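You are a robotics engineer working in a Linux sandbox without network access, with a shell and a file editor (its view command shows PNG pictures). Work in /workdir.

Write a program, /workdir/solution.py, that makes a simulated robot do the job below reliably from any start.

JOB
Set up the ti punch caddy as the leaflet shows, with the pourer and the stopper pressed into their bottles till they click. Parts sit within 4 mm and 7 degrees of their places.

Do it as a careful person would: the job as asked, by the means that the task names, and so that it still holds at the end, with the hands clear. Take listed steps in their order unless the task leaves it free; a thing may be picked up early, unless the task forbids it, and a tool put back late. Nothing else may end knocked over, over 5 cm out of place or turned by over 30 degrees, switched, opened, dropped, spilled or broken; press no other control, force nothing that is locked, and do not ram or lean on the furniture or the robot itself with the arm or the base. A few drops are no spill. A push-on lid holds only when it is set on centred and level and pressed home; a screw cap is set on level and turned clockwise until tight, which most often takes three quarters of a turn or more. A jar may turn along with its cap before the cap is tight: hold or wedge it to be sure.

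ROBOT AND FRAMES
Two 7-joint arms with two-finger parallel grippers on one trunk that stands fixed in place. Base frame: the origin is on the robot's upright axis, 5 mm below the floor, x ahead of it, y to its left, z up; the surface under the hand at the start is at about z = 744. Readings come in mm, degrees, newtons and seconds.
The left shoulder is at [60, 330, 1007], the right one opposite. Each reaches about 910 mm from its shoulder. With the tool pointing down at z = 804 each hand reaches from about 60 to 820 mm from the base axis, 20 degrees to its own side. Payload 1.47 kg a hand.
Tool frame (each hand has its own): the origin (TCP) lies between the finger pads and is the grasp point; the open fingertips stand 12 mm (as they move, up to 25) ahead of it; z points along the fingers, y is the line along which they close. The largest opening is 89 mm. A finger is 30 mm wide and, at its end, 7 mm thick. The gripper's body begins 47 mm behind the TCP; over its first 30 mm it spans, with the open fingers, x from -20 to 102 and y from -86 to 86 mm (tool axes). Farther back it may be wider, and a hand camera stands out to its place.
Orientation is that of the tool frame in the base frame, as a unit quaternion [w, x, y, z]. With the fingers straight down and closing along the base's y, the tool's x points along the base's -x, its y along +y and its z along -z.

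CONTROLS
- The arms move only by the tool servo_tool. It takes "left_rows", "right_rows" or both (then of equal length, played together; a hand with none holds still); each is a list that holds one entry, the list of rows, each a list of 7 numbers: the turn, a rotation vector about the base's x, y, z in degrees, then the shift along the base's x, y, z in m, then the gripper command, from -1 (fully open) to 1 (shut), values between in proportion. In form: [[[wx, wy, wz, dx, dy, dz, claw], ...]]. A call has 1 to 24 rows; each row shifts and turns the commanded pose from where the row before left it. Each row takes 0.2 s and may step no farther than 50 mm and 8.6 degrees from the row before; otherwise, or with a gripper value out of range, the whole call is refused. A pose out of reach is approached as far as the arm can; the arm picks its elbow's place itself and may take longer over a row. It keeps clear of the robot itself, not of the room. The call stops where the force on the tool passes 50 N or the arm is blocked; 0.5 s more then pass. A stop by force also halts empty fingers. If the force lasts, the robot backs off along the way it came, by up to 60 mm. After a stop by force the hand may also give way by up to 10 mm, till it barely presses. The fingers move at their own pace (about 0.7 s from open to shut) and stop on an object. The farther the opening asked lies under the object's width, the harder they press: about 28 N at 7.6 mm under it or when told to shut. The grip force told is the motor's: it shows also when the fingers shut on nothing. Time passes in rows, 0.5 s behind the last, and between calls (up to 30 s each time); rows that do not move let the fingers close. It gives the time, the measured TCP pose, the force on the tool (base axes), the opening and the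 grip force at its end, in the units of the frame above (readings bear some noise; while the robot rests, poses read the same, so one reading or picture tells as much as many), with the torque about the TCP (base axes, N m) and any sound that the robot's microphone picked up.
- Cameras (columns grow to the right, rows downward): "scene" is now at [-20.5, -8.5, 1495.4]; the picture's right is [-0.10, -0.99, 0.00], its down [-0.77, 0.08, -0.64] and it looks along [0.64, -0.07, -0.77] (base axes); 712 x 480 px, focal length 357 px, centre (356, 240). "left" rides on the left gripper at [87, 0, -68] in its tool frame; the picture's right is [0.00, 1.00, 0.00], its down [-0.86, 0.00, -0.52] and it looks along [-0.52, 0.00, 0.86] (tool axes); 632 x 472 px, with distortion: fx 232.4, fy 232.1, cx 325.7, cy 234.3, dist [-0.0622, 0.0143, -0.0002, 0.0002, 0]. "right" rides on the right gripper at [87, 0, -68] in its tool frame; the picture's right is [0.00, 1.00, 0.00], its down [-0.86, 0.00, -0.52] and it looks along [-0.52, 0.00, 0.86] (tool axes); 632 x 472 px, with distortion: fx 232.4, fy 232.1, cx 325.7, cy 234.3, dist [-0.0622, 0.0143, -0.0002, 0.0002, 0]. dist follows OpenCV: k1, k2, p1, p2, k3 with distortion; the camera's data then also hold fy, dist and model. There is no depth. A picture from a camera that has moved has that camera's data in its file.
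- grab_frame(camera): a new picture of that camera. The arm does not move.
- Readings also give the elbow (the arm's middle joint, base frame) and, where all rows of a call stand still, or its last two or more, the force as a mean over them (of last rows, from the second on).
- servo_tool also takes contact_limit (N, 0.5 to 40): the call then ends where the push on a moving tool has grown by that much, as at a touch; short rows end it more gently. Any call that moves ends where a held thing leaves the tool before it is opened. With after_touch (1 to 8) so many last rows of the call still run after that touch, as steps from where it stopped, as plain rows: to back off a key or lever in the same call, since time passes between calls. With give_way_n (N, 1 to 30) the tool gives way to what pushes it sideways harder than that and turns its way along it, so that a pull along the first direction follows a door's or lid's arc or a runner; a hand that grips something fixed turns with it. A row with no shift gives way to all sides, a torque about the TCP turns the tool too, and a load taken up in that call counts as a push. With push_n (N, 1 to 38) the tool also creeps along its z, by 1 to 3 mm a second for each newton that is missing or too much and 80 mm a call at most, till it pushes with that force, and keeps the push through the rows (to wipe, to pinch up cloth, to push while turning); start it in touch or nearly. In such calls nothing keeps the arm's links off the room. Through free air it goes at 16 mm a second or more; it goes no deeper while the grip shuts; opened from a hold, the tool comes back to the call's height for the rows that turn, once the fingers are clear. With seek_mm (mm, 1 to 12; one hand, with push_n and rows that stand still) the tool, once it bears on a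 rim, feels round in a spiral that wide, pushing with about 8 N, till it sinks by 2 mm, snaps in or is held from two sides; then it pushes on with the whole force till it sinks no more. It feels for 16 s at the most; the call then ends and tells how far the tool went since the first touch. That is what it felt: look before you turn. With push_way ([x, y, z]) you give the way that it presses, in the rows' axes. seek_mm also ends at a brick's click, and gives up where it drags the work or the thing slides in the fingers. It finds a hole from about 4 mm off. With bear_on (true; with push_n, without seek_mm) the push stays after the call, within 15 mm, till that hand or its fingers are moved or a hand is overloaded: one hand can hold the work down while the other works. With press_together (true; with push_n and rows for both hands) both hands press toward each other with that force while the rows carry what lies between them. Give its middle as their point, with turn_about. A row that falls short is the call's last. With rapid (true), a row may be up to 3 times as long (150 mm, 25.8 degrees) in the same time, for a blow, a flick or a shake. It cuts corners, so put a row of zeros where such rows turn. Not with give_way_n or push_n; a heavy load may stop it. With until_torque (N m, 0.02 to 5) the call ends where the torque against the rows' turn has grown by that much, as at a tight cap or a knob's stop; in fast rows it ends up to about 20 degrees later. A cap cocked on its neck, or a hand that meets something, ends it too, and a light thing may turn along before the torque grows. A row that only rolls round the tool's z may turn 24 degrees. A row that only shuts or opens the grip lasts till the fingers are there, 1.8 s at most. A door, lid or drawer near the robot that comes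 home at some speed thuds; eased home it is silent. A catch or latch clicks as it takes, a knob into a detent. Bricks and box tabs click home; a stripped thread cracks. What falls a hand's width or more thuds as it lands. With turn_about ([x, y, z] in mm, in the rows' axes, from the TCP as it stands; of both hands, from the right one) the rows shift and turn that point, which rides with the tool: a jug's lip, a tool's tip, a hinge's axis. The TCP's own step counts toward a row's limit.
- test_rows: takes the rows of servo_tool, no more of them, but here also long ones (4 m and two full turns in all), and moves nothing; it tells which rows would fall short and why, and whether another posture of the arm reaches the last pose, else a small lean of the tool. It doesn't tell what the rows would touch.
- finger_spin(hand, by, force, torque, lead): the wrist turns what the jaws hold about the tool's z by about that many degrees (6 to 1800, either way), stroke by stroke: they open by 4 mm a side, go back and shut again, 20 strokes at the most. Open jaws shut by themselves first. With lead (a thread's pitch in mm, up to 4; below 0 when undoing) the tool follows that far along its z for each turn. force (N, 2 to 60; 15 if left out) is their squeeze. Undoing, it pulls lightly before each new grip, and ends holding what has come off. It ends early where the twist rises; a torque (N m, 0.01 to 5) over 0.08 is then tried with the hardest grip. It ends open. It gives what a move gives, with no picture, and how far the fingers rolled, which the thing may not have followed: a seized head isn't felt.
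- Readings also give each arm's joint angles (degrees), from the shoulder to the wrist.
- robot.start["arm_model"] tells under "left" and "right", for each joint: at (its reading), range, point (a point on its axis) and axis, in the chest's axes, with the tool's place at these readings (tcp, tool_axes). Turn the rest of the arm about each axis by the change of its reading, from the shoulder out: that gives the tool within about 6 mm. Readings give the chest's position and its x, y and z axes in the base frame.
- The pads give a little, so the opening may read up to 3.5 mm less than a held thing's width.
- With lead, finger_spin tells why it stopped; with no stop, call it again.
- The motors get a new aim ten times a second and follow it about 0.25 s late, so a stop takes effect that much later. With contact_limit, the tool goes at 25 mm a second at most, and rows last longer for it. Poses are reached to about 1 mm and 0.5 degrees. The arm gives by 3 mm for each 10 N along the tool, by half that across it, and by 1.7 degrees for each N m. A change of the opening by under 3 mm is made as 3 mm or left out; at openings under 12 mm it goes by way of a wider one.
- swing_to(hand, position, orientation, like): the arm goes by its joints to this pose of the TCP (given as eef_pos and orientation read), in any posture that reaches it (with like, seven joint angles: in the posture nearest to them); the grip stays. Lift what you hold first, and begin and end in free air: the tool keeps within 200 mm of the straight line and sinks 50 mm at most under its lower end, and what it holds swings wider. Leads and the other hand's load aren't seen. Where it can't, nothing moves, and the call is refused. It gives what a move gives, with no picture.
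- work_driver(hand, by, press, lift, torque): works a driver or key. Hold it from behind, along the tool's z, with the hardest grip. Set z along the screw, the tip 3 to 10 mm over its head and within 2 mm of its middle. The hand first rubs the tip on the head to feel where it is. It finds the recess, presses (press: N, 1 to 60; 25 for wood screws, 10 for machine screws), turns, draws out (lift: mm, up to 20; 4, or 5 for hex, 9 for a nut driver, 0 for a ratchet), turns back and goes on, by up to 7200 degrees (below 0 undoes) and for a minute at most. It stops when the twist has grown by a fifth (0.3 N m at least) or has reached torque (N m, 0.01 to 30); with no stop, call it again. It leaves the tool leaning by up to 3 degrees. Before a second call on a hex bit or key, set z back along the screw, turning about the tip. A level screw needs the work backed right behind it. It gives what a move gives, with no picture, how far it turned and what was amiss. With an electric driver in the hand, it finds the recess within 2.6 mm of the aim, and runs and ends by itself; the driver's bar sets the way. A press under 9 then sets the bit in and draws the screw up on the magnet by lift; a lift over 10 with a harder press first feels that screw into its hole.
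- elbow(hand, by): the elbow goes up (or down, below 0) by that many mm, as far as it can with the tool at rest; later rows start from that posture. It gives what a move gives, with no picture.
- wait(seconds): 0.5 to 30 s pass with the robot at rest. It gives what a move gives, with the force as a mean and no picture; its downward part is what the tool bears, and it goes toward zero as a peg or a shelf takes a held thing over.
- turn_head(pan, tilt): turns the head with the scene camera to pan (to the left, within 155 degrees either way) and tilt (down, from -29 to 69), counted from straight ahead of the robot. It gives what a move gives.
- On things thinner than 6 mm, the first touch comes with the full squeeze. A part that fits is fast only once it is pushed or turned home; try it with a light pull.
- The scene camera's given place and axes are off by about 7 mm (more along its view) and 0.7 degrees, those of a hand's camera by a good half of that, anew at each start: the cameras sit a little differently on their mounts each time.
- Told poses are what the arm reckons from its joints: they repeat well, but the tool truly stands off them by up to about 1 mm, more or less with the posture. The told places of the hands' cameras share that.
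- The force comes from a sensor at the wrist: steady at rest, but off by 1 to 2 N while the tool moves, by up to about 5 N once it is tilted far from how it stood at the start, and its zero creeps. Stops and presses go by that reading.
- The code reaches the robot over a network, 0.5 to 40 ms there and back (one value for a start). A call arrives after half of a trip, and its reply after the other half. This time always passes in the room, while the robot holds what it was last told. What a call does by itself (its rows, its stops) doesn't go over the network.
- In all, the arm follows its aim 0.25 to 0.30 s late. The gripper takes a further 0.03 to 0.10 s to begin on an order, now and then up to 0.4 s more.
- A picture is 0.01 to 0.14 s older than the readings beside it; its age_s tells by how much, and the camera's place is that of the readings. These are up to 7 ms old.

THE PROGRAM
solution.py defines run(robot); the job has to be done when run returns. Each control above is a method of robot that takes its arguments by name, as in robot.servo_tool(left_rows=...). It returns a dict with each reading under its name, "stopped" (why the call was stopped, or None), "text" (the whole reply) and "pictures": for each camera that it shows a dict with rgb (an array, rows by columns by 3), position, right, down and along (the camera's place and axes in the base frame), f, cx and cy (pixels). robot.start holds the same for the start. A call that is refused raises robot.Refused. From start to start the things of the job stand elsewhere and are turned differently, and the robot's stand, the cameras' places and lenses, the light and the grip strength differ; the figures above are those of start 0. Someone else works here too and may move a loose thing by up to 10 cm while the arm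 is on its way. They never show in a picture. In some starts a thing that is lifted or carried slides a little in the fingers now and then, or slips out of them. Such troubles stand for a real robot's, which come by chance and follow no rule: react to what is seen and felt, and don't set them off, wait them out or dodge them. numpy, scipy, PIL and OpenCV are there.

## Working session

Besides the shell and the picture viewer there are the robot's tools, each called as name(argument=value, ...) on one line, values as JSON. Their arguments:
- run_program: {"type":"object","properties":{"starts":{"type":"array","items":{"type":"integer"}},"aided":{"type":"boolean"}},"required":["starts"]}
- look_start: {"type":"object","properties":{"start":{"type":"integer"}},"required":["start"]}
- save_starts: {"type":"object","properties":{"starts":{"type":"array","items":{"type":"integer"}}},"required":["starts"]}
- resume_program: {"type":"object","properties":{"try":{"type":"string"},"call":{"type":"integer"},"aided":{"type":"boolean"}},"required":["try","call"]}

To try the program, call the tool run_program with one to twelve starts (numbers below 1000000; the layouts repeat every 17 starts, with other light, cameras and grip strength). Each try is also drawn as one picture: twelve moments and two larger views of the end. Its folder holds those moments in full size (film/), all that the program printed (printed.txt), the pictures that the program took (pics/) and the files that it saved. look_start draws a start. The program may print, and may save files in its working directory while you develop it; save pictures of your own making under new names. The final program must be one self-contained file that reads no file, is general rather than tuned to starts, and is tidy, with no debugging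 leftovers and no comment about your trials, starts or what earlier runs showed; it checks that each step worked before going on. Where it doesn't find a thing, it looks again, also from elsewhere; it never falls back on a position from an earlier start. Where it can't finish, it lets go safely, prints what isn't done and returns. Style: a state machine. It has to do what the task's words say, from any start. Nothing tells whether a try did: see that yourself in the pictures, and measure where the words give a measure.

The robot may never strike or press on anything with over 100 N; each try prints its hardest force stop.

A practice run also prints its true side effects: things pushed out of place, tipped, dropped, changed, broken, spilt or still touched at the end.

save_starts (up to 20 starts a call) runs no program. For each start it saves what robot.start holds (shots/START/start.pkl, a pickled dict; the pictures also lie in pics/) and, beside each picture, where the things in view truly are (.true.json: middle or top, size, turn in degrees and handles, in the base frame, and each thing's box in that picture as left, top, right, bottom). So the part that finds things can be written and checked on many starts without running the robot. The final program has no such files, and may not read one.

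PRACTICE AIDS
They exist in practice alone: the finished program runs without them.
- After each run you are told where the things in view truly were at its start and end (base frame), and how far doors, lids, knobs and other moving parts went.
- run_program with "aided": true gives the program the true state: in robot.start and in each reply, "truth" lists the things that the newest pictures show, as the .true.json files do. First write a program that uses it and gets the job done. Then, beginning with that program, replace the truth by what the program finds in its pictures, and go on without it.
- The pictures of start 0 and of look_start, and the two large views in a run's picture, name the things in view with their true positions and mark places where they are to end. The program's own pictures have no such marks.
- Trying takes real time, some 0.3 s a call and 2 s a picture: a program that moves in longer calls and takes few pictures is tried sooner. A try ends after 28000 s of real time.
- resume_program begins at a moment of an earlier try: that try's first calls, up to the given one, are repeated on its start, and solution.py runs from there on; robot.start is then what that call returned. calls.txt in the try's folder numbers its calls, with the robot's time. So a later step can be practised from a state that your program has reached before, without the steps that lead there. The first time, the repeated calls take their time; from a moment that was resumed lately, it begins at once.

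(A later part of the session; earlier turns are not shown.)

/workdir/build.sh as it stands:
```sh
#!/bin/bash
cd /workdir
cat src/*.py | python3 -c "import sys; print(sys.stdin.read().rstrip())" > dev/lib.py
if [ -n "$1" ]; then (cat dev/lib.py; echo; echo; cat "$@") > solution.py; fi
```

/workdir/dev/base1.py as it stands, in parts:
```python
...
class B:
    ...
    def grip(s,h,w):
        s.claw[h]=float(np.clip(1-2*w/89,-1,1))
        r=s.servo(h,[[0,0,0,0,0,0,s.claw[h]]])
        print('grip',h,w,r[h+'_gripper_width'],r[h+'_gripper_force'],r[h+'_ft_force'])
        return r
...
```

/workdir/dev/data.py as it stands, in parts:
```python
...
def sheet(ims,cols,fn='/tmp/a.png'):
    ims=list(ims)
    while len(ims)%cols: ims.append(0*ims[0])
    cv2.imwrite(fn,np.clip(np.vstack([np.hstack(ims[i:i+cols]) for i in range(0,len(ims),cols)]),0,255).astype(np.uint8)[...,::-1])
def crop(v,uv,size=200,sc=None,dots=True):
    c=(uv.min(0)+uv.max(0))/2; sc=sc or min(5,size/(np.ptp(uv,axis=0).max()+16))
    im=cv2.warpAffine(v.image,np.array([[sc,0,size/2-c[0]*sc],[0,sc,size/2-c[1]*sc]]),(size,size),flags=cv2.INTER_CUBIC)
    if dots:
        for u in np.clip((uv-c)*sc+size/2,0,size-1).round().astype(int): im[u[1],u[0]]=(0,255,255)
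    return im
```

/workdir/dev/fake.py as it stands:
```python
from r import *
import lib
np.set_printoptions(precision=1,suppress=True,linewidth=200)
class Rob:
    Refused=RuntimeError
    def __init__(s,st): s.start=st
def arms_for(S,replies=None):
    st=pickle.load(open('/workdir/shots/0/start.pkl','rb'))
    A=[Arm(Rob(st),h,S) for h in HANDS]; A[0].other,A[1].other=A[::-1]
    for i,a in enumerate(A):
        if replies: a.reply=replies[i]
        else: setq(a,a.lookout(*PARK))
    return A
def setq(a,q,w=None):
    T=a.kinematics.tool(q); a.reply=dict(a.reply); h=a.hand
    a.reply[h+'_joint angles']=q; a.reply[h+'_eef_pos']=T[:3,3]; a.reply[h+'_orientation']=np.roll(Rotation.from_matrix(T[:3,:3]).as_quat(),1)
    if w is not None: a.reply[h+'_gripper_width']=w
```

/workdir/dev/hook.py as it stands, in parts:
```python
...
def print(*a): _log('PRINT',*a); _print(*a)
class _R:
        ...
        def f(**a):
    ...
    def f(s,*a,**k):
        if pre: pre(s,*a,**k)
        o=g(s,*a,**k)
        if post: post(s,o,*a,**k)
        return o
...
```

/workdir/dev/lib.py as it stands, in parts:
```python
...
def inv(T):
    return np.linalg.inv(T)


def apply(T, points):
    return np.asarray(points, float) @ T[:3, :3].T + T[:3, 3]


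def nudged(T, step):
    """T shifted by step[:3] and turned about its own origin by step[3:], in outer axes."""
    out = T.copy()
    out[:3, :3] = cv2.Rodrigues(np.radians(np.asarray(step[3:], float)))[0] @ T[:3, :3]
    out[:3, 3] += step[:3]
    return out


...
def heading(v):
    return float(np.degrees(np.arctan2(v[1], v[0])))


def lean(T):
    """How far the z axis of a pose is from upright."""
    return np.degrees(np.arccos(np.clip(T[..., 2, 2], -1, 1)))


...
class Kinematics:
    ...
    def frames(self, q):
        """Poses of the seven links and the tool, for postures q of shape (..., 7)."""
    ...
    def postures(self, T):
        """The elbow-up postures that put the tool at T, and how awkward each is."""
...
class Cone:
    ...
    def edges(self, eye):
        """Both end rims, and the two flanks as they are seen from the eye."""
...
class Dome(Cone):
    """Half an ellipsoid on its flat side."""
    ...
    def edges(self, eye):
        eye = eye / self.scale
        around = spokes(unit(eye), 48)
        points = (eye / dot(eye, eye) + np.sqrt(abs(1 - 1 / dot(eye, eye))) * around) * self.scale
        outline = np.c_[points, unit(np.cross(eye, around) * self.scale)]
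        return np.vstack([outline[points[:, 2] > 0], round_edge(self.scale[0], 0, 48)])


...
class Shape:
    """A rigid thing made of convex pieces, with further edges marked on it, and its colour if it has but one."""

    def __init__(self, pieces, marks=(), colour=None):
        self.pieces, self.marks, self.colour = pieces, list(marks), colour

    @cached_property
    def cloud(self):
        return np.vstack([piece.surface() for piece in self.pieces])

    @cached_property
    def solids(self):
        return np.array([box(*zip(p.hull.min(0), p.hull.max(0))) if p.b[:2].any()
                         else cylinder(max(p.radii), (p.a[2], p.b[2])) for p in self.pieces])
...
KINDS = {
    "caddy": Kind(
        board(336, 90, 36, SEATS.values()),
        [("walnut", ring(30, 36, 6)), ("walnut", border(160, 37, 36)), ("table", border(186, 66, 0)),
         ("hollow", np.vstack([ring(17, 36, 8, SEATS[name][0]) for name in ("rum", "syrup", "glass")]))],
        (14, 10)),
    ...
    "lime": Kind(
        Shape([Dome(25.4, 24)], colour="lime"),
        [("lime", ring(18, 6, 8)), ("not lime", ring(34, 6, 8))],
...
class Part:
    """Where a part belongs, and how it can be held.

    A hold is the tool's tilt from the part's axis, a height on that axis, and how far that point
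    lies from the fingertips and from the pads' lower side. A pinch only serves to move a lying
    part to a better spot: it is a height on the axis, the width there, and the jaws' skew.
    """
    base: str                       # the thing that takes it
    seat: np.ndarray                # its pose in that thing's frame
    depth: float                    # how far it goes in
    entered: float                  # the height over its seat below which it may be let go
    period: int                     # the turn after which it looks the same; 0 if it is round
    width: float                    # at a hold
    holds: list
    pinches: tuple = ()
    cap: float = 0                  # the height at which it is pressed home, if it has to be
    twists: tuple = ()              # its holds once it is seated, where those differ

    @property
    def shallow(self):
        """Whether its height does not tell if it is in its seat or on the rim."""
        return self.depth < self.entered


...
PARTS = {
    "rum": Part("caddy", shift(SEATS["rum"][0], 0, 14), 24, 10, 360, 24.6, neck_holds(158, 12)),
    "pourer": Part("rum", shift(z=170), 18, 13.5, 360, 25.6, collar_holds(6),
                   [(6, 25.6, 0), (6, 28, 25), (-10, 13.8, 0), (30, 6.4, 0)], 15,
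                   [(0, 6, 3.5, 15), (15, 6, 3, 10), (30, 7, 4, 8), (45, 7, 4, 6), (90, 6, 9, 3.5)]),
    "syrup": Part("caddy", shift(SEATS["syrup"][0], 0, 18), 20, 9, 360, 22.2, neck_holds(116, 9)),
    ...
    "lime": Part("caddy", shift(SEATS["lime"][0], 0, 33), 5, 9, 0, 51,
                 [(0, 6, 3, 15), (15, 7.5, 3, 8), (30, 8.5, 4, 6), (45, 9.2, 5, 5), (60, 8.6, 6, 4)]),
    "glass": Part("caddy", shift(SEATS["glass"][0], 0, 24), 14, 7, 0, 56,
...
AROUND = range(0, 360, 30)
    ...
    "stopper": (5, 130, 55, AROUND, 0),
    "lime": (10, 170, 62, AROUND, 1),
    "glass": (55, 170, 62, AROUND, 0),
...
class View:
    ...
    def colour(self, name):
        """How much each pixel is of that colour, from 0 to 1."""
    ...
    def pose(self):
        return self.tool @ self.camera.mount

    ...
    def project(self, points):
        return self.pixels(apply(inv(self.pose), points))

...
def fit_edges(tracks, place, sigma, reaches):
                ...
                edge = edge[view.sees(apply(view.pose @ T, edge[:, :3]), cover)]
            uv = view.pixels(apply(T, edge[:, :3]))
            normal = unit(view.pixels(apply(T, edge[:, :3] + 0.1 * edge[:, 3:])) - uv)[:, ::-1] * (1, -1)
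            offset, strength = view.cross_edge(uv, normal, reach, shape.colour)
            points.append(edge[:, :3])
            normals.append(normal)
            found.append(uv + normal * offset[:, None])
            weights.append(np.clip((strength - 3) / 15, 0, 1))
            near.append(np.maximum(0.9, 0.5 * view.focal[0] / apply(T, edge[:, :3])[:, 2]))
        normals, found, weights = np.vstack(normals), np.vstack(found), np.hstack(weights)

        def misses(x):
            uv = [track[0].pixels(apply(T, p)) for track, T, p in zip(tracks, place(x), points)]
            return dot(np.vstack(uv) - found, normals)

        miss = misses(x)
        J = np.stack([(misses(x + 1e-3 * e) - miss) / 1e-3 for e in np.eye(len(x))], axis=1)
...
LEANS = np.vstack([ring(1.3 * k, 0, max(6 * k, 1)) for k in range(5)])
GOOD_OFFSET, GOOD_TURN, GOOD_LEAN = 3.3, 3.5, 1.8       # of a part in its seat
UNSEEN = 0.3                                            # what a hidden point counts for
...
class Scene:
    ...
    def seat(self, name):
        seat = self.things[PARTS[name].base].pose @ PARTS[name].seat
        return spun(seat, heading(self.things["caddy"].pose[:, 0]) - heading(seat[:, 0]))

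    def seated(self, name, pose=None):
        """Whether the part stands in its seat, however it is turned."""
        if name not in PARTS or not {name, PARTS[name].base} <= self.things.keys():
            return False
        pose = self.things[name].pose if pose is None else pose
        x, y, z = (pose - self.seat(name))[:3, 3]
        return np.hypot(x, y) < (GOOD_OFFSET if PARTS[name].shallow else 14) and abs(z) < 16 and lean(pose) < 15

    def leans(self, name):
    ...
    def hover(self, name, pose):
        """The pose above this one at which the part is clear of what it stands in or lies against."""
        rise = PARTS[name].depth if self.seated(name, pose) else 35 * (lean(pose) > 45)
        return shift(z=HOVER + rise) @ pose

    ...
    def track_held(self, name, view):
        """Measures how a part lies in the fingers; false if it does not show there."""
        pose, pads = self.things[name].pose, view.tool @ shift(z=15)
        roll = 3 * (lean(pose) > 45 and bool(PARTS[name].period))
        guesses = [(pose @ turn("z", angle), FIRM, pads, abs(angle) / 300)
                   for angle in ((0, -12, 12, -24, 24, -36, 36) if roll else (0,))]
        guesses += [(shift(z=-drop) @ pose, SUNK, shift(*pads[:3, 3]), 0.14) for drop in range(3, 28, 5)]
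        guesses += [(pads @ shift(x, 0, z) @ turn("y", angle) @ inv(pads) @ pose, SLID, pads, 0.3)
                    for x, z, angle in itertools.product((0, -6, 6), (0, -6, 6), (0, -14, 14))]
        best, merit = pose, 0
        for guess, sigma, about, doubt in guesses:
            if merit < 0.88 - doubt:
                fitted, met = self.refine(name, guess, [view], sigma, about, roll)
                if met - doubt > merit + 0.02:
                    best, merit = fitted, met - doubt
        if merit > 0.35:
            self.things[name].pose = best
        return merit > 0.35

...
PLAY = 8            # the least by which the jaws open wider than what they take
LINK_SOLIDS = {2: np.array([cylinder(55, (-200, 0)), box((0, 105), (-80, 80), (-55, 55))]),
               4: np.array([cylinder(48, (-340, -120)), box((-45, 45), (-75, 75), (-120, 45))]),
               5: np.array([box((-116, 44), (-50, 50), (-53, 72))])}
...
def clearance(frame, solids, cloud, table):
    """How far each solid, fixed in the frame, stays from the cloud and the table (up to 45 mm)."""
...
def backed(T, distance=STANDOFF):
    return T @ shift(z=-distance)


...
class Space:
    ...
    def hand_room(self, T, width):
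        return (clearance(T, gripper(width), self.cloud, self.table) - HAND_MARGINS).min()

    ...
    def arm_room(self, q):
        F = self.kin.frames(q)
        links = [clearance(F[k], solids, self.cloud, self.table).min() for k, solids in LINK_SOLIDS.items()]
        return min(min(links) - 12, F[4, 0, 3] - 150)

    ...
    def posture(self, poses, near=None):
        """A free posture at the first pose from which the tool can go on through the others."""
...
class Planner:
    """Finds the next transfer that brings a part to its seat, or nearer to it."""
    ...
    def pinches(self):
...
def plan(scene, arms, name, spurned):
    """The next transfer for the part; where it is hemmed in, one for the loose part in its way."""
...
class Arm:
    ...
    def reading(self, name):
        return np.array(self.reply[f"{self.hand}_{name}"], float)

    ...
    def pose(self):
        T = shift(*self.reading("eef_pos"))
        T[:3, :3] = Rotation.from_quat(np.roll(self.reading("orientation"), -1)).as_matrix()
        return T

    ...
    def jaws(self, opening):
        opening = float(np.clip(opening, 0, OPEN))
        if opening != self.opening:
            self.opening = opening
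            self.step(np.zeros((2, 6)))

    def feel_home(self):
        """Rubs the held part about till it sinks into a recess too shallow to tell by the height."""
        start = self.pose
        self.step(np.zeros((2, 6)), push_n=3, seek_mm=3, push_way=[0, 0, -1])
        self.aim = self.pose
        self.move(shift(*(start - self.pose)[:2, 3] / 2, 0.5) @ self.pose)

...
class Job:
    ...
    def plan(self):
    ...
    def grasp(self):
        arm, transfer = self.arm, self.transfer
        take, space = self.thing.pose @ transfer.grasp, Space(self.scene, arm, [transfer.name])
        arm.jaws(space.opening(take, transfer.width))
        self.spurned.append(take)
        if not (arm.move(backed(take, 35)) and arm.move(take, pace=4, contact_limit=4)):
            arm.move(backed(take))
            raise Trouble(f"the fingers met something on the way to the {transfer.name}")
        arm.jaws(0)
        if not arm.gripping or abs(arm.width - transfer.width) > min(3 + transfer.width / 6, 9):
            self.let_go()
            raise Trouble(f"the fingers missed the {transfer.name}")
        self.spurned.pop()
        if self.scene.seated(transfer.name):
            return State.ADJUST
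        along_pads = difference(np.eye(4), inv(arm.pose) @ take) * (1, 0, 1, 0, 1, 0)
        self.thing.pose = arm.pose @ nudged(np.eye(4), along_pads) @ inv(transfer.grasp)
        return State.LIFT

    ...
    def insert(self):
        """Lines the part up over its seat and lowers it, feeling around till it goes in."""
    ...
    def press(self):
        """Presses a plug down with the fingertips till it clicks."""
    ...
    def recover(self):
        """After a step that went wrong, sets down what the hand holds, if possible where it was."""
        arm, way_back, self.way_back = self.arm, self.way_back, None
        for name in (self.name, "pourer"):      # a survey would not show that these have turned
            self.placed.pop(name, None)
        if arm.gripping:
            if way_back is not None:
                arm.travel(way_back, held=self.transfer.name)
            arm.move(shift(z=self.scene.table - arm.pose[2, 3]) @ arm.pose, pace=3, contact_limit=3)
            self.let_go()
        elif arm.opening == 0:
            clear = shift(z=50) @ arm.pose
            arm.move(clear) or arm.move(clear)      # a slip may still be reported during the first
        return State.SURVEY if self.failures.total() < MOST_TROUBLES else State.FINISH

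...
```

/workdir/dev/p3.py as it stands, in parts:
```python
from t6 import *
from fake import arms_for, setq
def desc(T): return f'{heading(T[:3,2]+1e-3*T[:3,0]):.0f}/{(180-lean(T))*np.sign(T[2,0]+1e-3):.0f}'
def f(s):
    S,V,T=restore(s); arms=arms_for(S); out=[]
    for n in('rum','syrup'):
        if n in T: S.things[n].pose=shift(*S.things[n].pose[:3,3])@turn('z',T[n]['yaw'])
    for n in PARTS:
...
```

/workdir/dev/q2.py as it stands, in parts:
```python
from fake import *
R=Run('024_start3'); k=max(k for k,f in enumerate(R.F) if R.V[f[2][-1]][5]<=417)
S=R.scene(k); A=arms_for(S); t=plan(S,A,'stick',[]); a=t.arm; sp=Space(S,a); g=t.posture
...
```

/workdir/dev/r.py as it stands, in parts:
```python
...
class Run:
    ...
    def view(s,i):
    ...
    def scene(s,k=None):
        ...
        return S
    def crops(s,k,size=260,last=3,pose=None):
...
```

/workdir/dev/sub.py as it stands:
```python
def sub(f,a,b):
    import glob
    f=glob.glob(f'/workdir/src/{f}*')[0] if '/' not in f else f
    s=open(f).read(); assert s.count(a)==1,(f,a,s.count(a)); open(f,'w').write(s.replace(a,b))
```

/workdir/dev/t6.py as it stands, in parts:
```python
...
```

```bash
cd /workdir && ./L 11 "GRASP lime" 60 | sed '/CHOOSE/q' | grep -v "swing\|test" | cut -c1-170; ./L 11 "SURVEY None" 9999 | grep "lime" | tail -1; cd dev; python3 - <<'EOF'
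from r import *
R=Run('028_start11')
for i,v in enumerate(R.V):
    t=v[4].get('serving lime')
    if t and i>36: print(i,t['centre'],t['tilt'],end='; ')
ks=[k for k,f in enumerate(R.F) if f[0]=='lime' and len(f[2])==2]
sheet(R.crops(ks[0],400),2)
EOF
```

```text
[246 339s] GRASP lime
[247 340s] servo l [ -6.5 1.5 -19. ] p [403.4 -239.5 794.0] f [0.6 0.9 -0.4] w 67.3 g 0 
[248 343s] servo l [ -8.8 2.3 -33.8] c4 p [394.2 -236.9 760.2] f [0.3 0.7 -0.3] w 67.3 g 0 
[249 345s] servo l [0. 0. 0.] p [393.4 -237.7 760.3] f [0.5 0.9 -0.2] w 45.9 g 27 
[249 345s] LIFT lime
[250 347s] servo l [-0.6 0.1 27.1] p [393.2 -237.7 787.1] f [0.5 0.6 -0.8] w 45.9 g 27 
[252 348s] fit 142 lime [40] d [-0.2 0.1 0.4 0. -0. 0. ] met 0.58 ev 0.79 E [ 0.2 -0.2 -0.5] yaw 33 tilt 0/0
[252 348s] fit 143 lime [40] d [-0.3 0.1 3.6 0. 0. 0. ] met 0.55 ev 0.79 E [ 0.2 -0.2 -0.3] yaw 33 tilt 0/0
[252 348s] fit 144 lime [40] d [-0.4 0.1 8.5 0. 0. 0. ] met 0.55 ev 0.79 E [ 0.1 -0.2 -0.4] yaw 33 tilt 0/0
[252 348s] fit 145 lime [40] d [-0.4 0.1 13.4 0. 0. 0. ] met 0.55 ev 0.79 E [ 0. -0.2 -0.5] yaw 33 tilt 0/0
[252 348s] fit 146 lime [40] d [-1. 0.3 16.1 0. 0. 0. ] met 0.63 ev 0.79 E [-0.6 0. -2.9] yaw 33 tilt 0/0
[252 348s] fit 147 lime [40] d [-1.1 0.4 20.9 0. 0. 0. ] met 0.63 ev 0.79 E [-0.7 0. -3. ] yaw 33 tilt 0/0
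[252 348s] fit 148 lime [40] d [-3.4 0.9 -0.7 1.7 5.3 -0. ] met 0.82 ev 0.88 E [-1.9 0.2 -1.7] yaw 33 tilt 6/0
[252 348s] fit 149 lime [40] d [-0.4 0.1 0.3 -1.6 -7.4 -0.1] met 0.76 ev 0.88 E [-2. 0.3 -1.8] yaw 32 tilt 6/0
[252 348s] fit 150 lime [40] d [-6.1 1.7 -2.6 5.2 18.1 -0. ] met 0.79 ev 0.87 E [-1.8 0.2 -1.6] yaw 33 tilt 5/0
[252 348s] fit 151 lime [40] d [-4.2 1.1 -6. 1.8 5.3 -0. ] met 0.82 ev 0.88 E [-1.1 0. -1.2] yaw 33 tilt 6/0
[252 348s] fit 152 lime [40] d [-1.3 0.3 -5.1 -1.7 -7.6 -0.1] met 0.76 ev 0.88 E [-1.4 0.1 -1.4] yaw 32 tilt 6/0
[252 348s] fit 153 lime [40] d [-6.5 1.7 -7.7 5.1 17.5 -0. ] met 0.79 ev 0.87 E [-0.7 -0.1 -0.9] yaw 33 tilt 4/0
[252 348s] fit 154 lime [40] d [-2.8 0.7 4.6 1.8 5.5 -0. ] met 0.82 ev 0.86 E [-2.7 0.5 -2.2] yaw 33 tilt 6/0
[252 348s] fit 155 lime [40] d [ 0.4 -0.2 5.7 -1.6 -7.3 -0.1] met 0.76 ev 0.86 E [-2.7 0.4 -2.2] yaw 32 tilt 7/0
[252 348s] fit 156 lime [40] d [-5.7 1.5 2.6 5.3 18.4 0. ] met 0.82 ev 0.85 E [-2.8 0.5 -2.2] yaw 33 tilt 5/0
[252 348s] fit 157 lime [40] d [ 1.4 -0.4 -2.7 1.7 5.4 -0. ] met 0.82 ev 0.88 E [-2.6 0.4 -2.1] yaw 33 tilt 6/0
[252 348s] fit 158 lime [40] d [ 4.3 -1.2 -1.8 -1.6 -7.3 -0.1] met 0.79 ev 0.86 E [-2.9 0.5 -2.3] yaw 32 tilt 6/0
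[252 348s] fit 159 lime [40] d [-1.2 0.3 -4.5 5.3 18.3 0. ] met 0.79 ev 0.87 E [-2.3 0.4 -1.9] yaw 33 tilt 5/0
[252 348s] fit 160 lime [40] d [ 0.7 -0.2 -8. 1.8 5.3 -0. ] met 0.82 ev 0.88 E [-1.8 0.2 -1.6] yaw 33 tilt 6/0
[252 348s] fit 161 lime [40] d [ 3.4 -1. -7.2 -1.7 -7.5 -0.1] met 0.76 ev 0.88 E [-2.3 0.3 -1.9] yaw 32 tilt 6/0
[252 348s] fit 162 lime [40] d [-1.5 0.4 -9.6 5.1 17.8 0. ] met 0.79 ev 0.87 E [-1.2 0.1 -1.2] yaw 33 tilt 5/0
[252 348s] fit 163 lime [40] d [ 2.1 -0.6 2.6 1.8 5.6 -0. ] met 0.82 ev 0.86 E [-3.4 0.7 -2.5] yaw 33 tilt 6/0
[252 348s] fit 164 lime [40] d [ 5. -1.4 3.6 -1.5 -7. -0.1] met 0.76 ev 0.86 E [-3.6 0.7 -2.7] yaw 32 tilt 7/0
[252 348s] fit 165 lime [40] d [-0.6 0.2 0.8 5.3 18.4 0. ] met 0.82 ev 0.85 E [-3.3 0.6 -2.4] yaw 33 tilt 5/0
[252 348s] fit 166 lime [40] d [-8.3 2.3 1.3 1.7 5.3 -0. ] met 0.82 ev 0.88 E [-1.2 0. -1.3] yaw 33 tilt 6/0
[252 348s] fit 167 lime [40] d [-5.1 1.4 2.4 -1.7 -7.5 -0.1] met 0.76 ev 0.88 E [-1.1 0. -1.3] yaw 32 tilt 6/0
[252 348s] fit 168 lime [40] d [-11.2 3. -0.7 5.2 18. -0. ] met 0.79 ev 0.87 E [-1.3 0.1 -1.3] yaw 33 tilt 5/0
[252 348s] fit 169 lime [40] d [-9. 2.4 -4. 1.6 5.1 -0. ] met 0.79 ev 0.88 E [-0.3 -0.2 -0.8] yaw 33 tilt 5/0
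[252 348s] fit 170 lime [40] d [-5.9 1.6 -3. -1.8 -7.7 -0.1] met 0.82 ev 0.88 E [-0.5 -0.2 -0.9] yaw 32 tilt 6/0
[252 348s] fit 171 lime [40] d [-11. 2.9 -5.6 4.8 16.5 -0. ] met 0.73 ev 0.86 E [ 0.1 -0.4 -0.4] yaw 33 tilt 3/0
[252 348s] fit 172 lime [40] d [-7.6 2.1 6.6 1.8 5.4 -0. ] met 0.82 ev 0.88 E [-2. 0.3 -1.8] yaw 33 tilt 6/0
[252 348s] fit 173 lime [40] d [-4.2 1.1 7.8 -1.7 -7.4 -0.1] met 0.76 ev 0.88 E [-1.8 0.2 -1.7] yaw 32 tilt 6/0
[252 348s] fit 174 lime [40] d [-10.7 2.9 4.5 5.3 18.3 -0. ] met 0.79 ev 0.87 E [-2.3 0.3 -1.9] yaw 33 tilt 5/0
[252 348s] CARRY lime
[255 356s] INSERT lime
[257 356s] fit 175 lime [41] d [-0.1 -0.1 0.1 -0. 0. 0. ] met 0.52 ev 0.70 E [-1.1 0.7 -1.1] yaw 33 tilt 0/1
[257 356s] fit 176 lime [41] d [-0.1 -0.2 3.1 -0. -0. 0. ] met 0.52 ev 0.70 E [-1.1 0.6 -1. ] yaw 33 tilt 0/1
[257 356s] fit 177 lime [41] d [-0.1 -0.4 7.6 -0. 0. 0. ] met 0.52 ev 0.70 E [-1.1 0.4 -1.5] yaw 33 tilt 0/1
[257 356s] fit 178 lime [41] d [-0.1 -0.6 12.2 0. 0. 0. ] met 0.52 ev 0.70 E [-1.1 0.3 -1.9] yaw 33 tilt 0/1
[257 356s] fit 179 lime [41] d [ 0.2 -0.9 16. -0. -0. -0. ] met 0.72 ev 0.71 E [-0.9 -0. -3.1] yaw 33 tilt 0/1
[257 356s] fit 180 lime [41] d [ 0.1 -1.1 20.5 -0. 0. 0. ] met 0.69 ev 0.72 E [-0.9 -0.2 -3.6] yaw 33 tilt 0/1
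[257 356s] fit 181 lime [41] d [ 0.5 -3.4 -1.3 -5. -0.9 0. ] met 0.76 ev 0.70 E [-0.7 -1.5 -2.5] yaw 32 tilt 5/1
[257 356s] fit 182 lime [41] d [-0.1 0.2 1.9 4.1 0.7 -0. ] met 0.82 ev 0.70 E [-1. -0.2 -0.5] yaw 32 tilt 10/1
[257 356s] fit 183 lime [41] d [ 0.3 -3.1 -2.9 -9.7 -1.4 0. ] met 0.36 ev 0.70 E [-1.1 -0.1 -2.2] yaw 32 tilt 4/1
[257 356s] fit 184 lime [41] d [ 0.6 -2.6 -3.3 -8.6 -1.5 0. ] met 0.73 ev 0.70 E [-1. 1.7 1.2] yaw 32 tilt 9/1
[257 356s] fit 185 lime [41] d [ 0.1 0.1 -1. -0.9 -0.2 0. ] met 0.73 ev 0.70 E [-1.1 2.2 2.2] yaw 32 tilt 15/1
[257 356s] fit 186 lime [41] d [-0.2 1.5 -3.7 -4.4 -0.6 -0. ] met 0.23 ev 0.52 E [-1.6 4.9 2.7] yaw 32 tilt 9/1
[257 356s] fit 187 lime [41] d [ 0.2 -2.4 1.8 0.7 0. 0. ] met 0.69 ev 0.71 E [-0.6 -3.3 -5.1] yaw 33 tilt 0/1
[257 356s] fit 188 lime [41] d [-0.3 -0.7 4.4 5.6 1.1 -0. ] met 0.76 ev 0.71 E [-0.8 -3. -3.8] yaw 32 tilt 8/1
[257 356s] fit 189 lime [41] d [ 0.6 -5.4 -2.3 -8.3 -1.2 0. ] met 0.66 ev 0.93 E [-0.5 -4.3 -7.3] yaw 32 tilt 5/1
[257 356s] fit 190 lime [41] d [-0.3 1.1 -3.8 -5. -0.8 0. ] met 0.76 ev 0.70 E [-0.7 -2.7 -3.4] yaw 32 tilt 5/1
[353 498s] fit 345 lime [58 59 60] d [-0. -0.1 0.8 -0. -0. -0. ] met 0.94 ev 1.00 E [ 1.8 -1.8 -1.4] yaw 32 tilt 0/6
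37 [396.0, -238.0, 745.0] 0; 38 [396.0, -238.0, 745.0] 0; 39 [396.0, -238.0, 745.0] 0; 40 [395.0, -238.0, 772.0] 0; 41 [719.0, 114.0, 811.0] 1; 42 [717.0, 114.0, 781.0] 6; 43 [717.0, 114.0, 781.0] 6; 44 [717.0, 114.0, 781.0] 6; 45 [717.0, 114.0, 781.0] 6; 46 [717.0, 114.0, 781.0] 6; 47 [717.0, 114.0, 781.0] 6; 48 [717.0, 114.0, 781.0] 6; 49 [717.0, 114.0, 781.0] 6; 50 [717.0, 114.0, 781.0] 6; 51 [717.0, 114.0, 781.0] 6; 52 [717.0, 114.0, 781.0] 6; 53 [717.0, 114.0, 781.0] 6; 54 [717.0, 114.0, 781.0] 6; 55 [717.0, 114.0, 781.0] 6; 56 [717.0, 114.0, 781.0] 6; 57 [717.0, 114.0, 781.0] 6; 58 [717.0, 114.0, 781.0] 6; 59 [717.0, 114.0, 781.0] 6; 60 [717.0, 114.0, 781.0] 6; 
```

View /tmp/a.png

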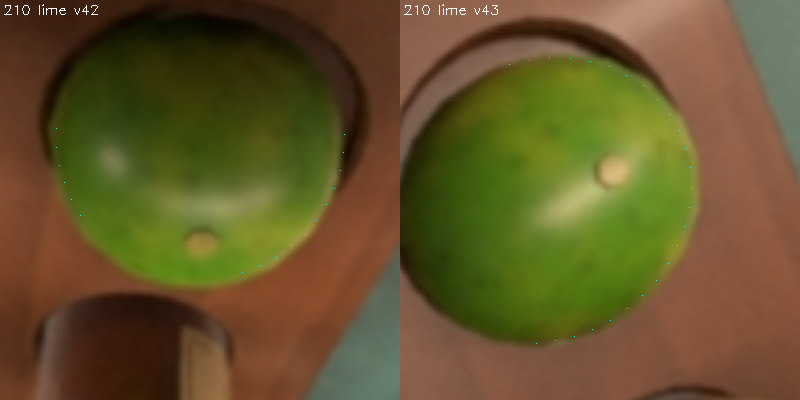

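```bash
cd /workdir && ./L 11 "INSERT lime" 80 | sed '/CHOOSE/q' | grep -v "swing\|test" | grep -vE "fit (1[7-9]|20[0-7])" | cut -c1-190; grep -h -A12 '"serving lime"' shots/0/pics/*scene*.true.json | tr -d '\n ' | cut -c1-300; echo; cd dev; cat > m7.py <<'EOF'
from r import *
ims=[]
for tag in ('028_start11','024_start1','025_start14','024_start3'):
    R=Run(tag); seen=set()
    for k,f in enumerate(R.F):
        if f[0]=='lime' and f[3] and len(f[3])>1 and f[3][0][0]<=.3 and f[2][0] not in seen:
            seen.add(f[2][0]); v=R.view(f[2][0]); P=f[1]; e=KINDS['lime'].shape.edges(apply(inv(P),v.pose[:3,3])); uv=v.project(apply(P,e[:,:3]))
            c=(uv.min(0)+uv.max(0))/2; sc=330/(np.ptp(uv,axis=0).max()+16); im=crop(v,uv,330,dots=False)
            for u in ((uv-c)*sc+165).round().astype(int): cv2.circle(im,tuple(map(int,u)),1,(255,0,255),-1)
            ims.append(im)
sheet(ims,4)
EOF
python3 m7.py
```

```text
[255 356s] INSERT lime
[257 356s] fit 208 caddy [41] d [-1.2 1.3 -0.2 -0. -0. -0. ] met 0.89 ev 0.22 E [-1.7 0.6 -0.8] yaw -0 tilt 0/0
[258 359s] servo l [ -1.8 1.3 -19.8] p [716.1 114.2 805.2] f [0.2 0.0 -0.3] w 45.9 g 27 
[259 360s] servo l [ 0. -0. -13.5] c3 p [716.9 113.6 796.1] f [0.1 -0.4 0.2] w 45.9 g 27 TOUCH
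[260 378s] servo l [0. 0. 0.] {'seek_mm': 3} p [716.5 109.1 796.6] f [0.7 0.7 2.0] w 45.9 g 27 the left tool went since the first touch=[-0.4 -4.7 0.3]
[261 378s] servo l [0.2 2.2 0.5] p [715.9 110.8 796.5] f [-0.2 -1.0 1.5] w 45.9 g 27 
[261 378s] RELEASE lime
[262 380s] servo l [0. 0. 0.] p [716.6 111.5 796.4] f [0.0 -0.3 0.1] w 66.2 g 0 
[263 380s] servo l [-0.7 3.9 13.8] p [715.0 115.6 809.4] f [0.0 -0.3 -0.3] w 66.2 g 0 
[264 382s] servo l [-2.6 10.4 37.2] p [712.6 126.6 846.9] f [-0.1 -0.1 -0.1] w 66.2 g 0 
[264 382s] INSPECT lime
[272 388s] fit 209 caddy [42 43] d [ 0.2 -0.3 0.1 0. -0. 0.1] met 0.86 ev 0.68 E [-1.4 0.3 -0.8] yaw -0 tilt 0/0
[272 388s] fit 210 lime [42 43] d [-0.6 -2.1 1.5 -0. -0. -0. ] met 0.74 ev 0.99 E [-0.9 -0.7 -2.2] yaw 32 tilt 0/6
[272 388s] CHOOSE lime
{"time_s":0.0,"things":[{"name":"punchcaddy","centre":[635.0,257.0,763.0],"size":[336.0,90.0,38.0],"yaw":-82.0,"tilt":0,"foot_top_z":[744.0,782.0],"box":[168,207,302,262]},{"name":"smallrumbottle","centre":[726.0,35.0,829.0],"size":[52.0,52.0,170.0],"yaw":84.0,"tilt":0,"foot_top_z":[744.0,914.0],"bo
```

View /tmp/a.png

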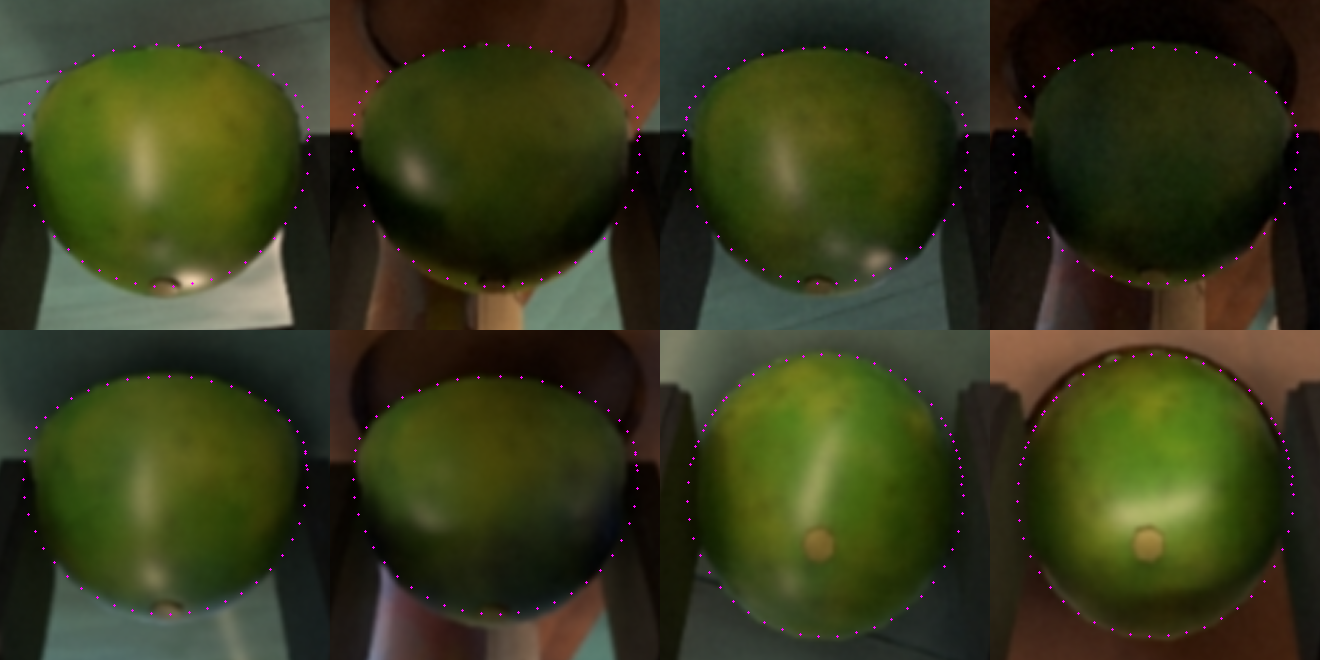

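```bash
cd /workdir && cat > solution.py <<'EOF'
def run(robot):
    def j(w):
        r=robot.servo_tool(left_rows=[[[0]*6+[1-2*w/89]]*2]); return r['left_gripper_width'],r['left_gripper_force'],'S' if r['stopped'] else ''
    for w in (47,46.5,46,45.5,45,44.5,44,43,42,40,0):
        print(w,j(w),j(w)); j(66)
    for w in (47,46,45): print(w,j(w),j(w)); j(66)
EOF
```

```text
(no output)
```

resume_program(try="028_start11", call=248)

```text
start 11: the program ran to its end; ended at 397 s after 42 calls; force stops 0; side effects: none; picture: runs/029_start11/film.png
truly, at the start (base frame, mm): punch caddy middle [717.0, 96.0, 752.0], turned 87.0 degrees; small rum bottle middle [483.0, 169.0, 818.0], turned -164.0 degrees; small syrup bottle middle [753.0, -214.0, 796.0], turned -58.0 degrees; serving lime middle [396.0, -238.0, 745.0], turned -105.0 degrees; small punch glass middle [605.0, 34.0, 768.0], turned -120.0 degrees; forked swizzle stick middle [625.0, -215.0, 742.0], turned 93.0 degrees; rum pourer middle [495.0, 253.0, 746.0], turned -92.0 degrees; syrup stopper middle [676.0, -189.0, 745.0], turned 168.0 degrees; drying block middle [527.0, -4.0, 748.0], turned -89.0 degrees
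truly, at the end (base frame, mm): punch caddy middle [717.0, 96.0, 752.0], turned 87.0 degrees; small rum bottle middle [710.0, -26.0, 832.0], turned 85.0 degrees; small syrup bottle middle [715.0, 48.0, 814.0], turned 89.0 degrees; serving lime middle [395.0, -238.0, 745.0], turned -105.0 degrees; small punch glass middle [605.0, 34.0, 768.0], turned -120.0 degrees; forked swizzle stick middle [625.0, -215.0, 742.0], turned 93.0 degrees; rum pourer middle [710.0, -27.0, 939.0], turned 86.0 degrees; syrup stopper middle [715.0, 48.0, 876.0], turned 177.0 degrees; drying block middle [527.0, -4.0, 748.0], turned -89.0 degrees
47 (48.5, 1.7, 'S') (48.1, 3.1, '')
46.5 (48.1, 4.5, 'S') (48.1, 3.4, '')
46 (47.7, 5.1, '') (47.7, 5.8, '')
45.5 (47.7, 6.8, '') (47.7, 6.8, '')
45 (47.4, 6.7, '') (47.4, 7.0, '')
44.5 (47.4, 9.3, '') (47.4, 9.1, '')
44 (47.4, 9.4, '') (47.4, 8.6, '')
43 (46.6, 12.7, '') (46.6, 13.3, '')
42 (46.2, 15.6, '') (46.2, 15.4, '')
40 (45.9, 20.9, '') (45.9, 21.0, '')
0 (45.9, 27.5, '') (45.9, 27.2, '')
47 (48.1, 2.6, '') (48.1, 2.4, '')
46 (47.7, 4.7, '') (47.7, 4.1, '')
45 (47.4, 8.1, '') (47.4, 7.9, '')
```

```bash
cd /workdir && cat > /tmp/e.py <<'EOF'
import sys; sys.path.insert(0,'dev')
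from sub import sub
sub('35','''    twists: tuple = ()              # its holds once it is seated, where those differ
''','''    twists: tuple = ()              # its holds once it is seated, where those differ
    soft: bool = False
''')
sub('35','(60, 8.6, 6, 4)]),','(60, 8.6, 6, 4)], soft=True),')
sub('35','"lime": (10, 170, 62, AROUND, 1)','"lime": (10, 150, 45, AROUND, 2)')
sub('35','Shape([Dome(25.4, 24)], colour="lime")','Shape([Dome(25.4, 24)], colour="lime", slack=2)')
sub('30','''    """A rigid thing made of convex pieces, with further edges marked on it, and its colour if it has but one."""

    def __init__(self, pieces, marks=(), colour=None):
        self.pieces, self.marks, self.colour = pieces, list(marks), colour
''','''    """A thing made of convex pieces, true to `slack` mm, with further edges marked on it and perhaps one colour."""

    def __init__(self, pieces, marks=(), colour=None, slack=0.5):
        self.pieces, self.marks, self.colour, self.slack = pieces, list(marks), colour, slack
''')
sub('40','0.5 * view.focal[0]','shape.slack * view.focal[0]')
sub('50','''        x, y, z = (pose - self.seat(name))[:3, 3]
        return np.hypot(x, y) < (GOOD_OFFSET if PARTS[name].shallow else 14) and abs(z) < 16 and lean(pose) < 15
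''','''        limits = GOOD_OFFSET if PARTS[name].shallow else 16
        return np.linalg.norm((pose - self.seat(name))[:3, 3] / limits) < 1 and lean(pose) < 15
''')
sub('50','''GOOD_OFFSET, GOOD_TURN, GOOD_LEAN = 3.3, 3.5, 1.8       # of a part in its seat''','''GOOD_TURN, GOOD_LEAN = 3.5, 1.8                         # of a part in its seat
GOOD_OFFSET = (3.3, 3.3, 2.2)                           # of a part in a shallow recess''')
sub('50','''            if merit < 0.88 - doubt:
''','''            if merit < 0.88 - doubt and not (doubt and PARTS[name].soft):
''')
sub('70','''    def feel_home(self):''','''    def grip(self, width, gently):
        """Shuts the jaws on a thing of that width, or closes them in steps till they just press."""
        for opening in np.arange(width - 5, width - 12, -3) if gently else (0,):
            self.jaws(opening)
            if self.reading("gripper_force") > 5:
                break

    def feel_home(self):''')
sub('80','arm.jaws(0)','arm.grip(transfer.width, PARTS[transfer.name].soft)')
sub('80','''        elif arm.opening == 0:''','''        elif self.transfer and arm.opening < self.transfer.width:''')
EOF
python3 /tmp/e.py && ./build.sh && cd dev && python3 h1.py 024 025 027 028 | grep lime; cat > p5.py <<'EOF'
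from fake import *
from p3 import desc
R=Run('028_start16'); S=R.scene(); arms=arms_for(S)
P=S.things['stopper'].pose; print(P[:3,3],heading(P[:,2]),S.table)
a=arms[1]; k=a.kinematics
pl=Planner(S,arms,'stopper',without=['glass']); sp=pl.spaces[a]
for c,g,w in pl.pinches():
    T=P@g; Q,aw=k.postures(T)
    if len(Q) and sp.hand_room(T,w+PLAY)>-3:
        q=Q[aw.argmin()]; F=k.frames(q)
        print(desc(T),w,round(c,1),q.round(),sp.hand_room(T,w+PLAY).round(1),sp.arm_room(q).round(),{n:[int(clearance(F[j],s,apply(t.pose,t.kind.shape.cloud),-1e3).min()) for j,s in LINK_SOLIDS.items()] for n,t in S.things.items() if n in('glass','stick','leaflet')}, sp.posture([backed(T),T,S.hover('stopper',P)@g]))
EOF
python3 p5.py
```

```text
024_start2 120 lime v71 [1.4 1.6 3.7 0.1 2. ] [0.6 2.9 3.4 0.1 2. ] True 0.95
025_start11 117 lime v41 [ -3.2 -14.4  -1.7   0.3   9. ] [ -3.2 -14.4  -1.7   0.3   9. ] False 0.7
lime 28 [0.6 0.4 0.8 0.5 0.5 0.6]
[ 926.2 -147.6  752.3] 72.08443613055246 740.6150779802126
12/60 32 3.2 [12. 94.  1. 27. -1. -1.  0.] 0.6 -5.0 {'leaflet': [45, 26, 45], 'stick': [45, 9, 7], 'glass': [45, 20, 0]} None
12/60 32 4.0 [12. 91.  0. 31. -1. -2.  0.] 4.6 -3.0 {'leaflet': [45, 30, 45], 'stick': [45, 13, 9], 'glass': [45, 22, 1]} None
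12/65 32 4.0 [12. 96.  1. 26. -1. -7.  0.] 4.7 -16.0 {'leaflet': [45, 20, 45], 'stick': [45, 3, 3], 'glass': [45, 14, -1]} None
2/60 32 3.2 [ 18.  93. -28.  29.  -3.   2.  36.] 0.6 -7.0 {'leaflet': [45, 21, 45], 'stick': [45, 23, 27], 'glass': [45, 32, 6]} None
2/60 32 4.0 [ 19.  92. -28.  32.  -3.   1.  36.] 4.6 -3.0 {'leaflet': [45, 18, 45], 'stick': [45, 26, 30], 'glass': [45, 35, 8]} None
2/65 32 3.2 [ 20.  96. -41.  30.  -2.  -4.  48.] 0.7 -25.0 {'leaflet': [45, 16, 45], 'stick': [45, 19, 26], 'glass': [45, 31, 3]} None
2/65 32 4.0 [ 22.  94. -40.  33.   0.  -5.  45.] 4.7 -22.0 {'leaflet': [45, 9, 45], 'stick': [45, 20, 26], 'glass': [45, 33, 5]} None
-8/65 30.5 3.2 [ 24.  96. -53.  28. -10.   8.  72.] 0.7 -18.0 {'leaflet': [45, -5, 45], 'stick': [45, 22, 31], 'glass': [45, 41, 20]} None
-8/65 30.5 4.0 [ 25.  94. -50.  31. -16.   7.  75.] 4.7 -21.0 {'leaflet': [45, -9, 45], 'stick': [45, 28, 38], 'glass': [45, 44, 22]} [ -16.8   85.6   65.5   66.8 -149.5   50.    96.5]
```

```bash
cd /workdir && cat > /tmp/e.py <<'EOF'
import sys; sys.path.insert(0,'dev')
from sub import sub
sub('60','clearance(F[k], solids, self.cloud, self.table).min()','clearance(F[k], solids, self.cloud, self.table - 8).min()')
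sub('60','(-30, -15, 0, 15, 30, 45, 55, 60, 65), pads','(*range(-30, 46, 15), 54, 58, 62), pads')
sub('60','(4, 11.5), (4, -11.5)','(4, 11.5), (4, -11.5), (2.5, 12.5)')
EOF
python3 /tmp/e.py && ./build.sh && cd dev && cat > p5.py <<'EOF'
from fake import *
from p3 import desc
R=Run('028_start16')
def f(i):
    S=R.scene(); arms=arms_for(S); rg=np.random.default_rng(i); d=rg.normal(size=3)*(1.5,1.5,3)*(i>0)
    S.things['stopper'].pose=nudged(S.things['stopper'].pose,[d[0],d[1],0,0,0,d[2]]); o=f'{d}'
    for k in range(4):
        t=plan(S,arms,'stopper',())
        if not t: o+=' NONE'; break
        o+=f' {t.name} {t.cost:.0f} {desc(S.things[t.name].pose@t.grasp)} {t.target[:2,3]}'; S.things[t.name].pose=t.target
        if t.name=='stopper': break
    print(o,flush=True)
if __name__=='__main__':
    from multiprocessing import Pool
    Pool(2).map(f,range(10),1)
EOF
time python3 p5.py
```

```text
[ 0. -0.  0.] glass 0 -0/15 [ 460. -360.] stopper 9 12/58 [ 596.5 -226.1]
[0.5 1.2 1. ] glass 0 -0/15 [ 460. -360.] stopper 9 13/58 [ 596.5 -226.1]
[ 0.3 -0.8 -1.2] glass 0 -0/15 [ 460. -360.] stopper 11 11/54 [663.5  13.9]
[ 3.1 -3.8  1.3] glass 0 -0/15 [ 460. -360.] stopper 10 13/58 [ 596.5 -226.1]
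[-1.  -0.3  5. ] stopper 10 7/54 [ 513.9 -363.5]
[-1.2 -2.  -0.7] stopper 9 1/58 [ 598.2 -226.8]
[ 1.6  2.7 -7.7] NONE
[-2.6 -2.  -4.1] stopper 9 8/54 [ 515.1 -364.9]
[ 0.   0.4 -0.8] glass 0 -0/15 [ 460. -360.] stopper 9 11/58 [ 596.5 -226.1]
[-1.2  0.4 -5. ] stopper 10 -3/62 [ 598.2 -226.8]
real	0m50.284s
user	1m38.437s
sys	0m0.309s
```

```bash
cd /workdir && ./build.sh dev/hook.py
```

```text
(no output)
```

run_program(starts=[16,33,11], aided=true)

```text
start 16: the program ran to its end; ended at 620 s after 425 calls; force stops 0; side effects: none; picture: runs/030_start16/film.png
truly, at the start (base frame, mm): punch caddy middle [649.0, 314.0, 760.0], turned -68.0 degrees; small rum bottle middle [638.0, -34.0, 826.0], turned -132.0 degrees; small syrup bottle middle [701.0, 90.0, 803.0], turned 15.0 degrees; serving lime middle [844.0, 245.0, 753.0], turned 6.0 degrees; small punch glass middle [774.0, -246.0, 776.0], turned 171.0 degrees; forked swizzle stick middle [703.0, -137.0, 749.0], turned 155.0 degrees; rum pourer middle [743.0, 15.0, 753.0], turned -55.0 degrees; syrup stopper middle [923.0, -149.0, 753.0], turned -109.0 degrees; leaflet middle [447.0, 67.0, 873.0], turned 96.0 degrees
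truly, at the end (base frame, mm): punch caddy middle [649.0, 314.0, 760.0], turned -68.0 degrees; small rum bottle middle [603.0, 426.0, 840.0], turned -69.0 degrees; small syrup bottle middle [632.0, 359.0, 821.0], turned -68.0 degrees; serving lime middle [656.0, 294.0, 786.0], turned 133.0 degrees; small punch glass middle [682.0, 231.0, 800.0], turned -127.0 degrees; forked swizzle stick middle [700.0, 182.0, 846.0], turned 76.0 degrees; rum pourer middle [603.0, 427.0, 947.0], turned -67.0 degrees; syrup stopper middle [632.0, 359.0, 883.0], turned -94.0 degrees; leaflet middle [447.0, 67.0, 873.0], turned 96.0 degrees
The caddy is set up.
time 620 calls 425 pics 73 cpu 112

start 33: the program ran to its end; ended at 1409 s after 983 calls; force stops 0; side effects: none; picture: runs/030_start33/film.png
truly, at the start (base frame, mm): punch caddy middle [649.0, 314.0, 760.0], turned -68.0 degrees; small rum bottle middle [638.0, -34.0, 826.0], turned -132.0 degrees; small syrup bottle middle [701.0, 90.0, 804.0], turned 15.0 degrees; serving lime middle [844.0, 245.0, 753.0], turned 6.0 degrees; small punch glass middle [774.0, -246.0, 776.0], turned 171.0 degrees; forked swizzle stick middle [703.0, -137.0, 750.0], turned 155.0 degrees; rum pourer middle [743.0, 15.0, 753.0], turned -55.0 degrees; syrup stopper middle [923.0, -148.0, 753.0], turned -109.0 degrees; leaflet middle [448.0, 65.0, 874.0], turned 96.0 degrees
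truly, at the end (base frame, mm): punch caddy middle [649.0, 314.0, 760.0], turned -68.0 degrees; small rum bottle middle [603.0, 427.0, 840.0], turned -69.0 degrees; small syrup bottle middle [631.0, 358.0, 822.0], turned -68.0 degrees; serving lime middle [844.0, 245.0, 753.0], turned 6.0 degrees; small punch glass middle [774.0, -246.0, 776.0], turned 171.0 degrees; forked swizzle stick middle [703.0, -137.0, 750.0], turned 155.0 degrees; rum pourer middle [603.0, 428.0, 947.0], turned -69.0 degrees; syrup stopper middle [513.0, -361.0, 753.0], turned -89.0 degrees; leaflet middle [444.0, 78.0, 874.0], turned 95.0 degrees
reach: the pourer is no longer there
reach: the pourer is no longer there
reach: the pourer is no longer there
reach: the pourer is no longer there
plan: no way found to set the stopper
plan: no way found to set the stopper
Not done: the stopper is not set; the lime is not set; the glass is not set; the stick is not set.
time 1409 calls 983 pics 204 cpu 313

start 11: the program ran to its end; ended at 580 s after 406 calls; force stops 0; side effects: none; picture: runs/030_start11/film.png
truly, at the start (base frame, mm): punch caddy middle [717.0, 96.0, 752.0], turned 87.0 degrees; small rum bottle middle [483.0, 169.0, 818.0], turned -164.0 degrees; small syrup bottle middle [753.0, -214.0, 796.0], turned -58.0 degrees; serving lime middle [396.0, -238.0, 745.0], turned -105.0 degrees; small punch glass middle [605.0, 34.0, 768.0], turned -120.0 degrees; forked swizzle stick middle [625.0, -215.0, 742.0], turned 93.0 degrees; rum pourer middle [495.0, 253.0, 746.0], turned -92.0 degrees; syrup stopper middle [676.0, -189.0, 745.0], turned 168.0 degrees; drying block middle [527.0, -4.0, 748.0], turned -89.0 degrees
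truly, at the end (base frame, mm): punch caddy middle [717.0, 96.0, 752.0], turned 87.0 degrees; small rum bottle middle [710.0, -26.0, 832.0], turned 87.0 degrees; small syrup bottle middle [715.0, 48.0, 814.0], turned 89.0 degrees; serving lime middle [717.0, 116.0, 778.0], turned 11.0 degrees; small punch glass middle [720.0, 185.0, 792.0], turned -67.0 degrees; forked swizzle stick middle [727.0, 242.0, 838.0], turned 17.0 degrees; rum pourer middle [710.0, -27.0, 939.0], turned 88.0 degrees; syrup stopper middle [715.0, 48.0, 876.0], turned 175.0 degrees
The caddy is set up.
time 580 calls 406 pics 68 cpu 67
```

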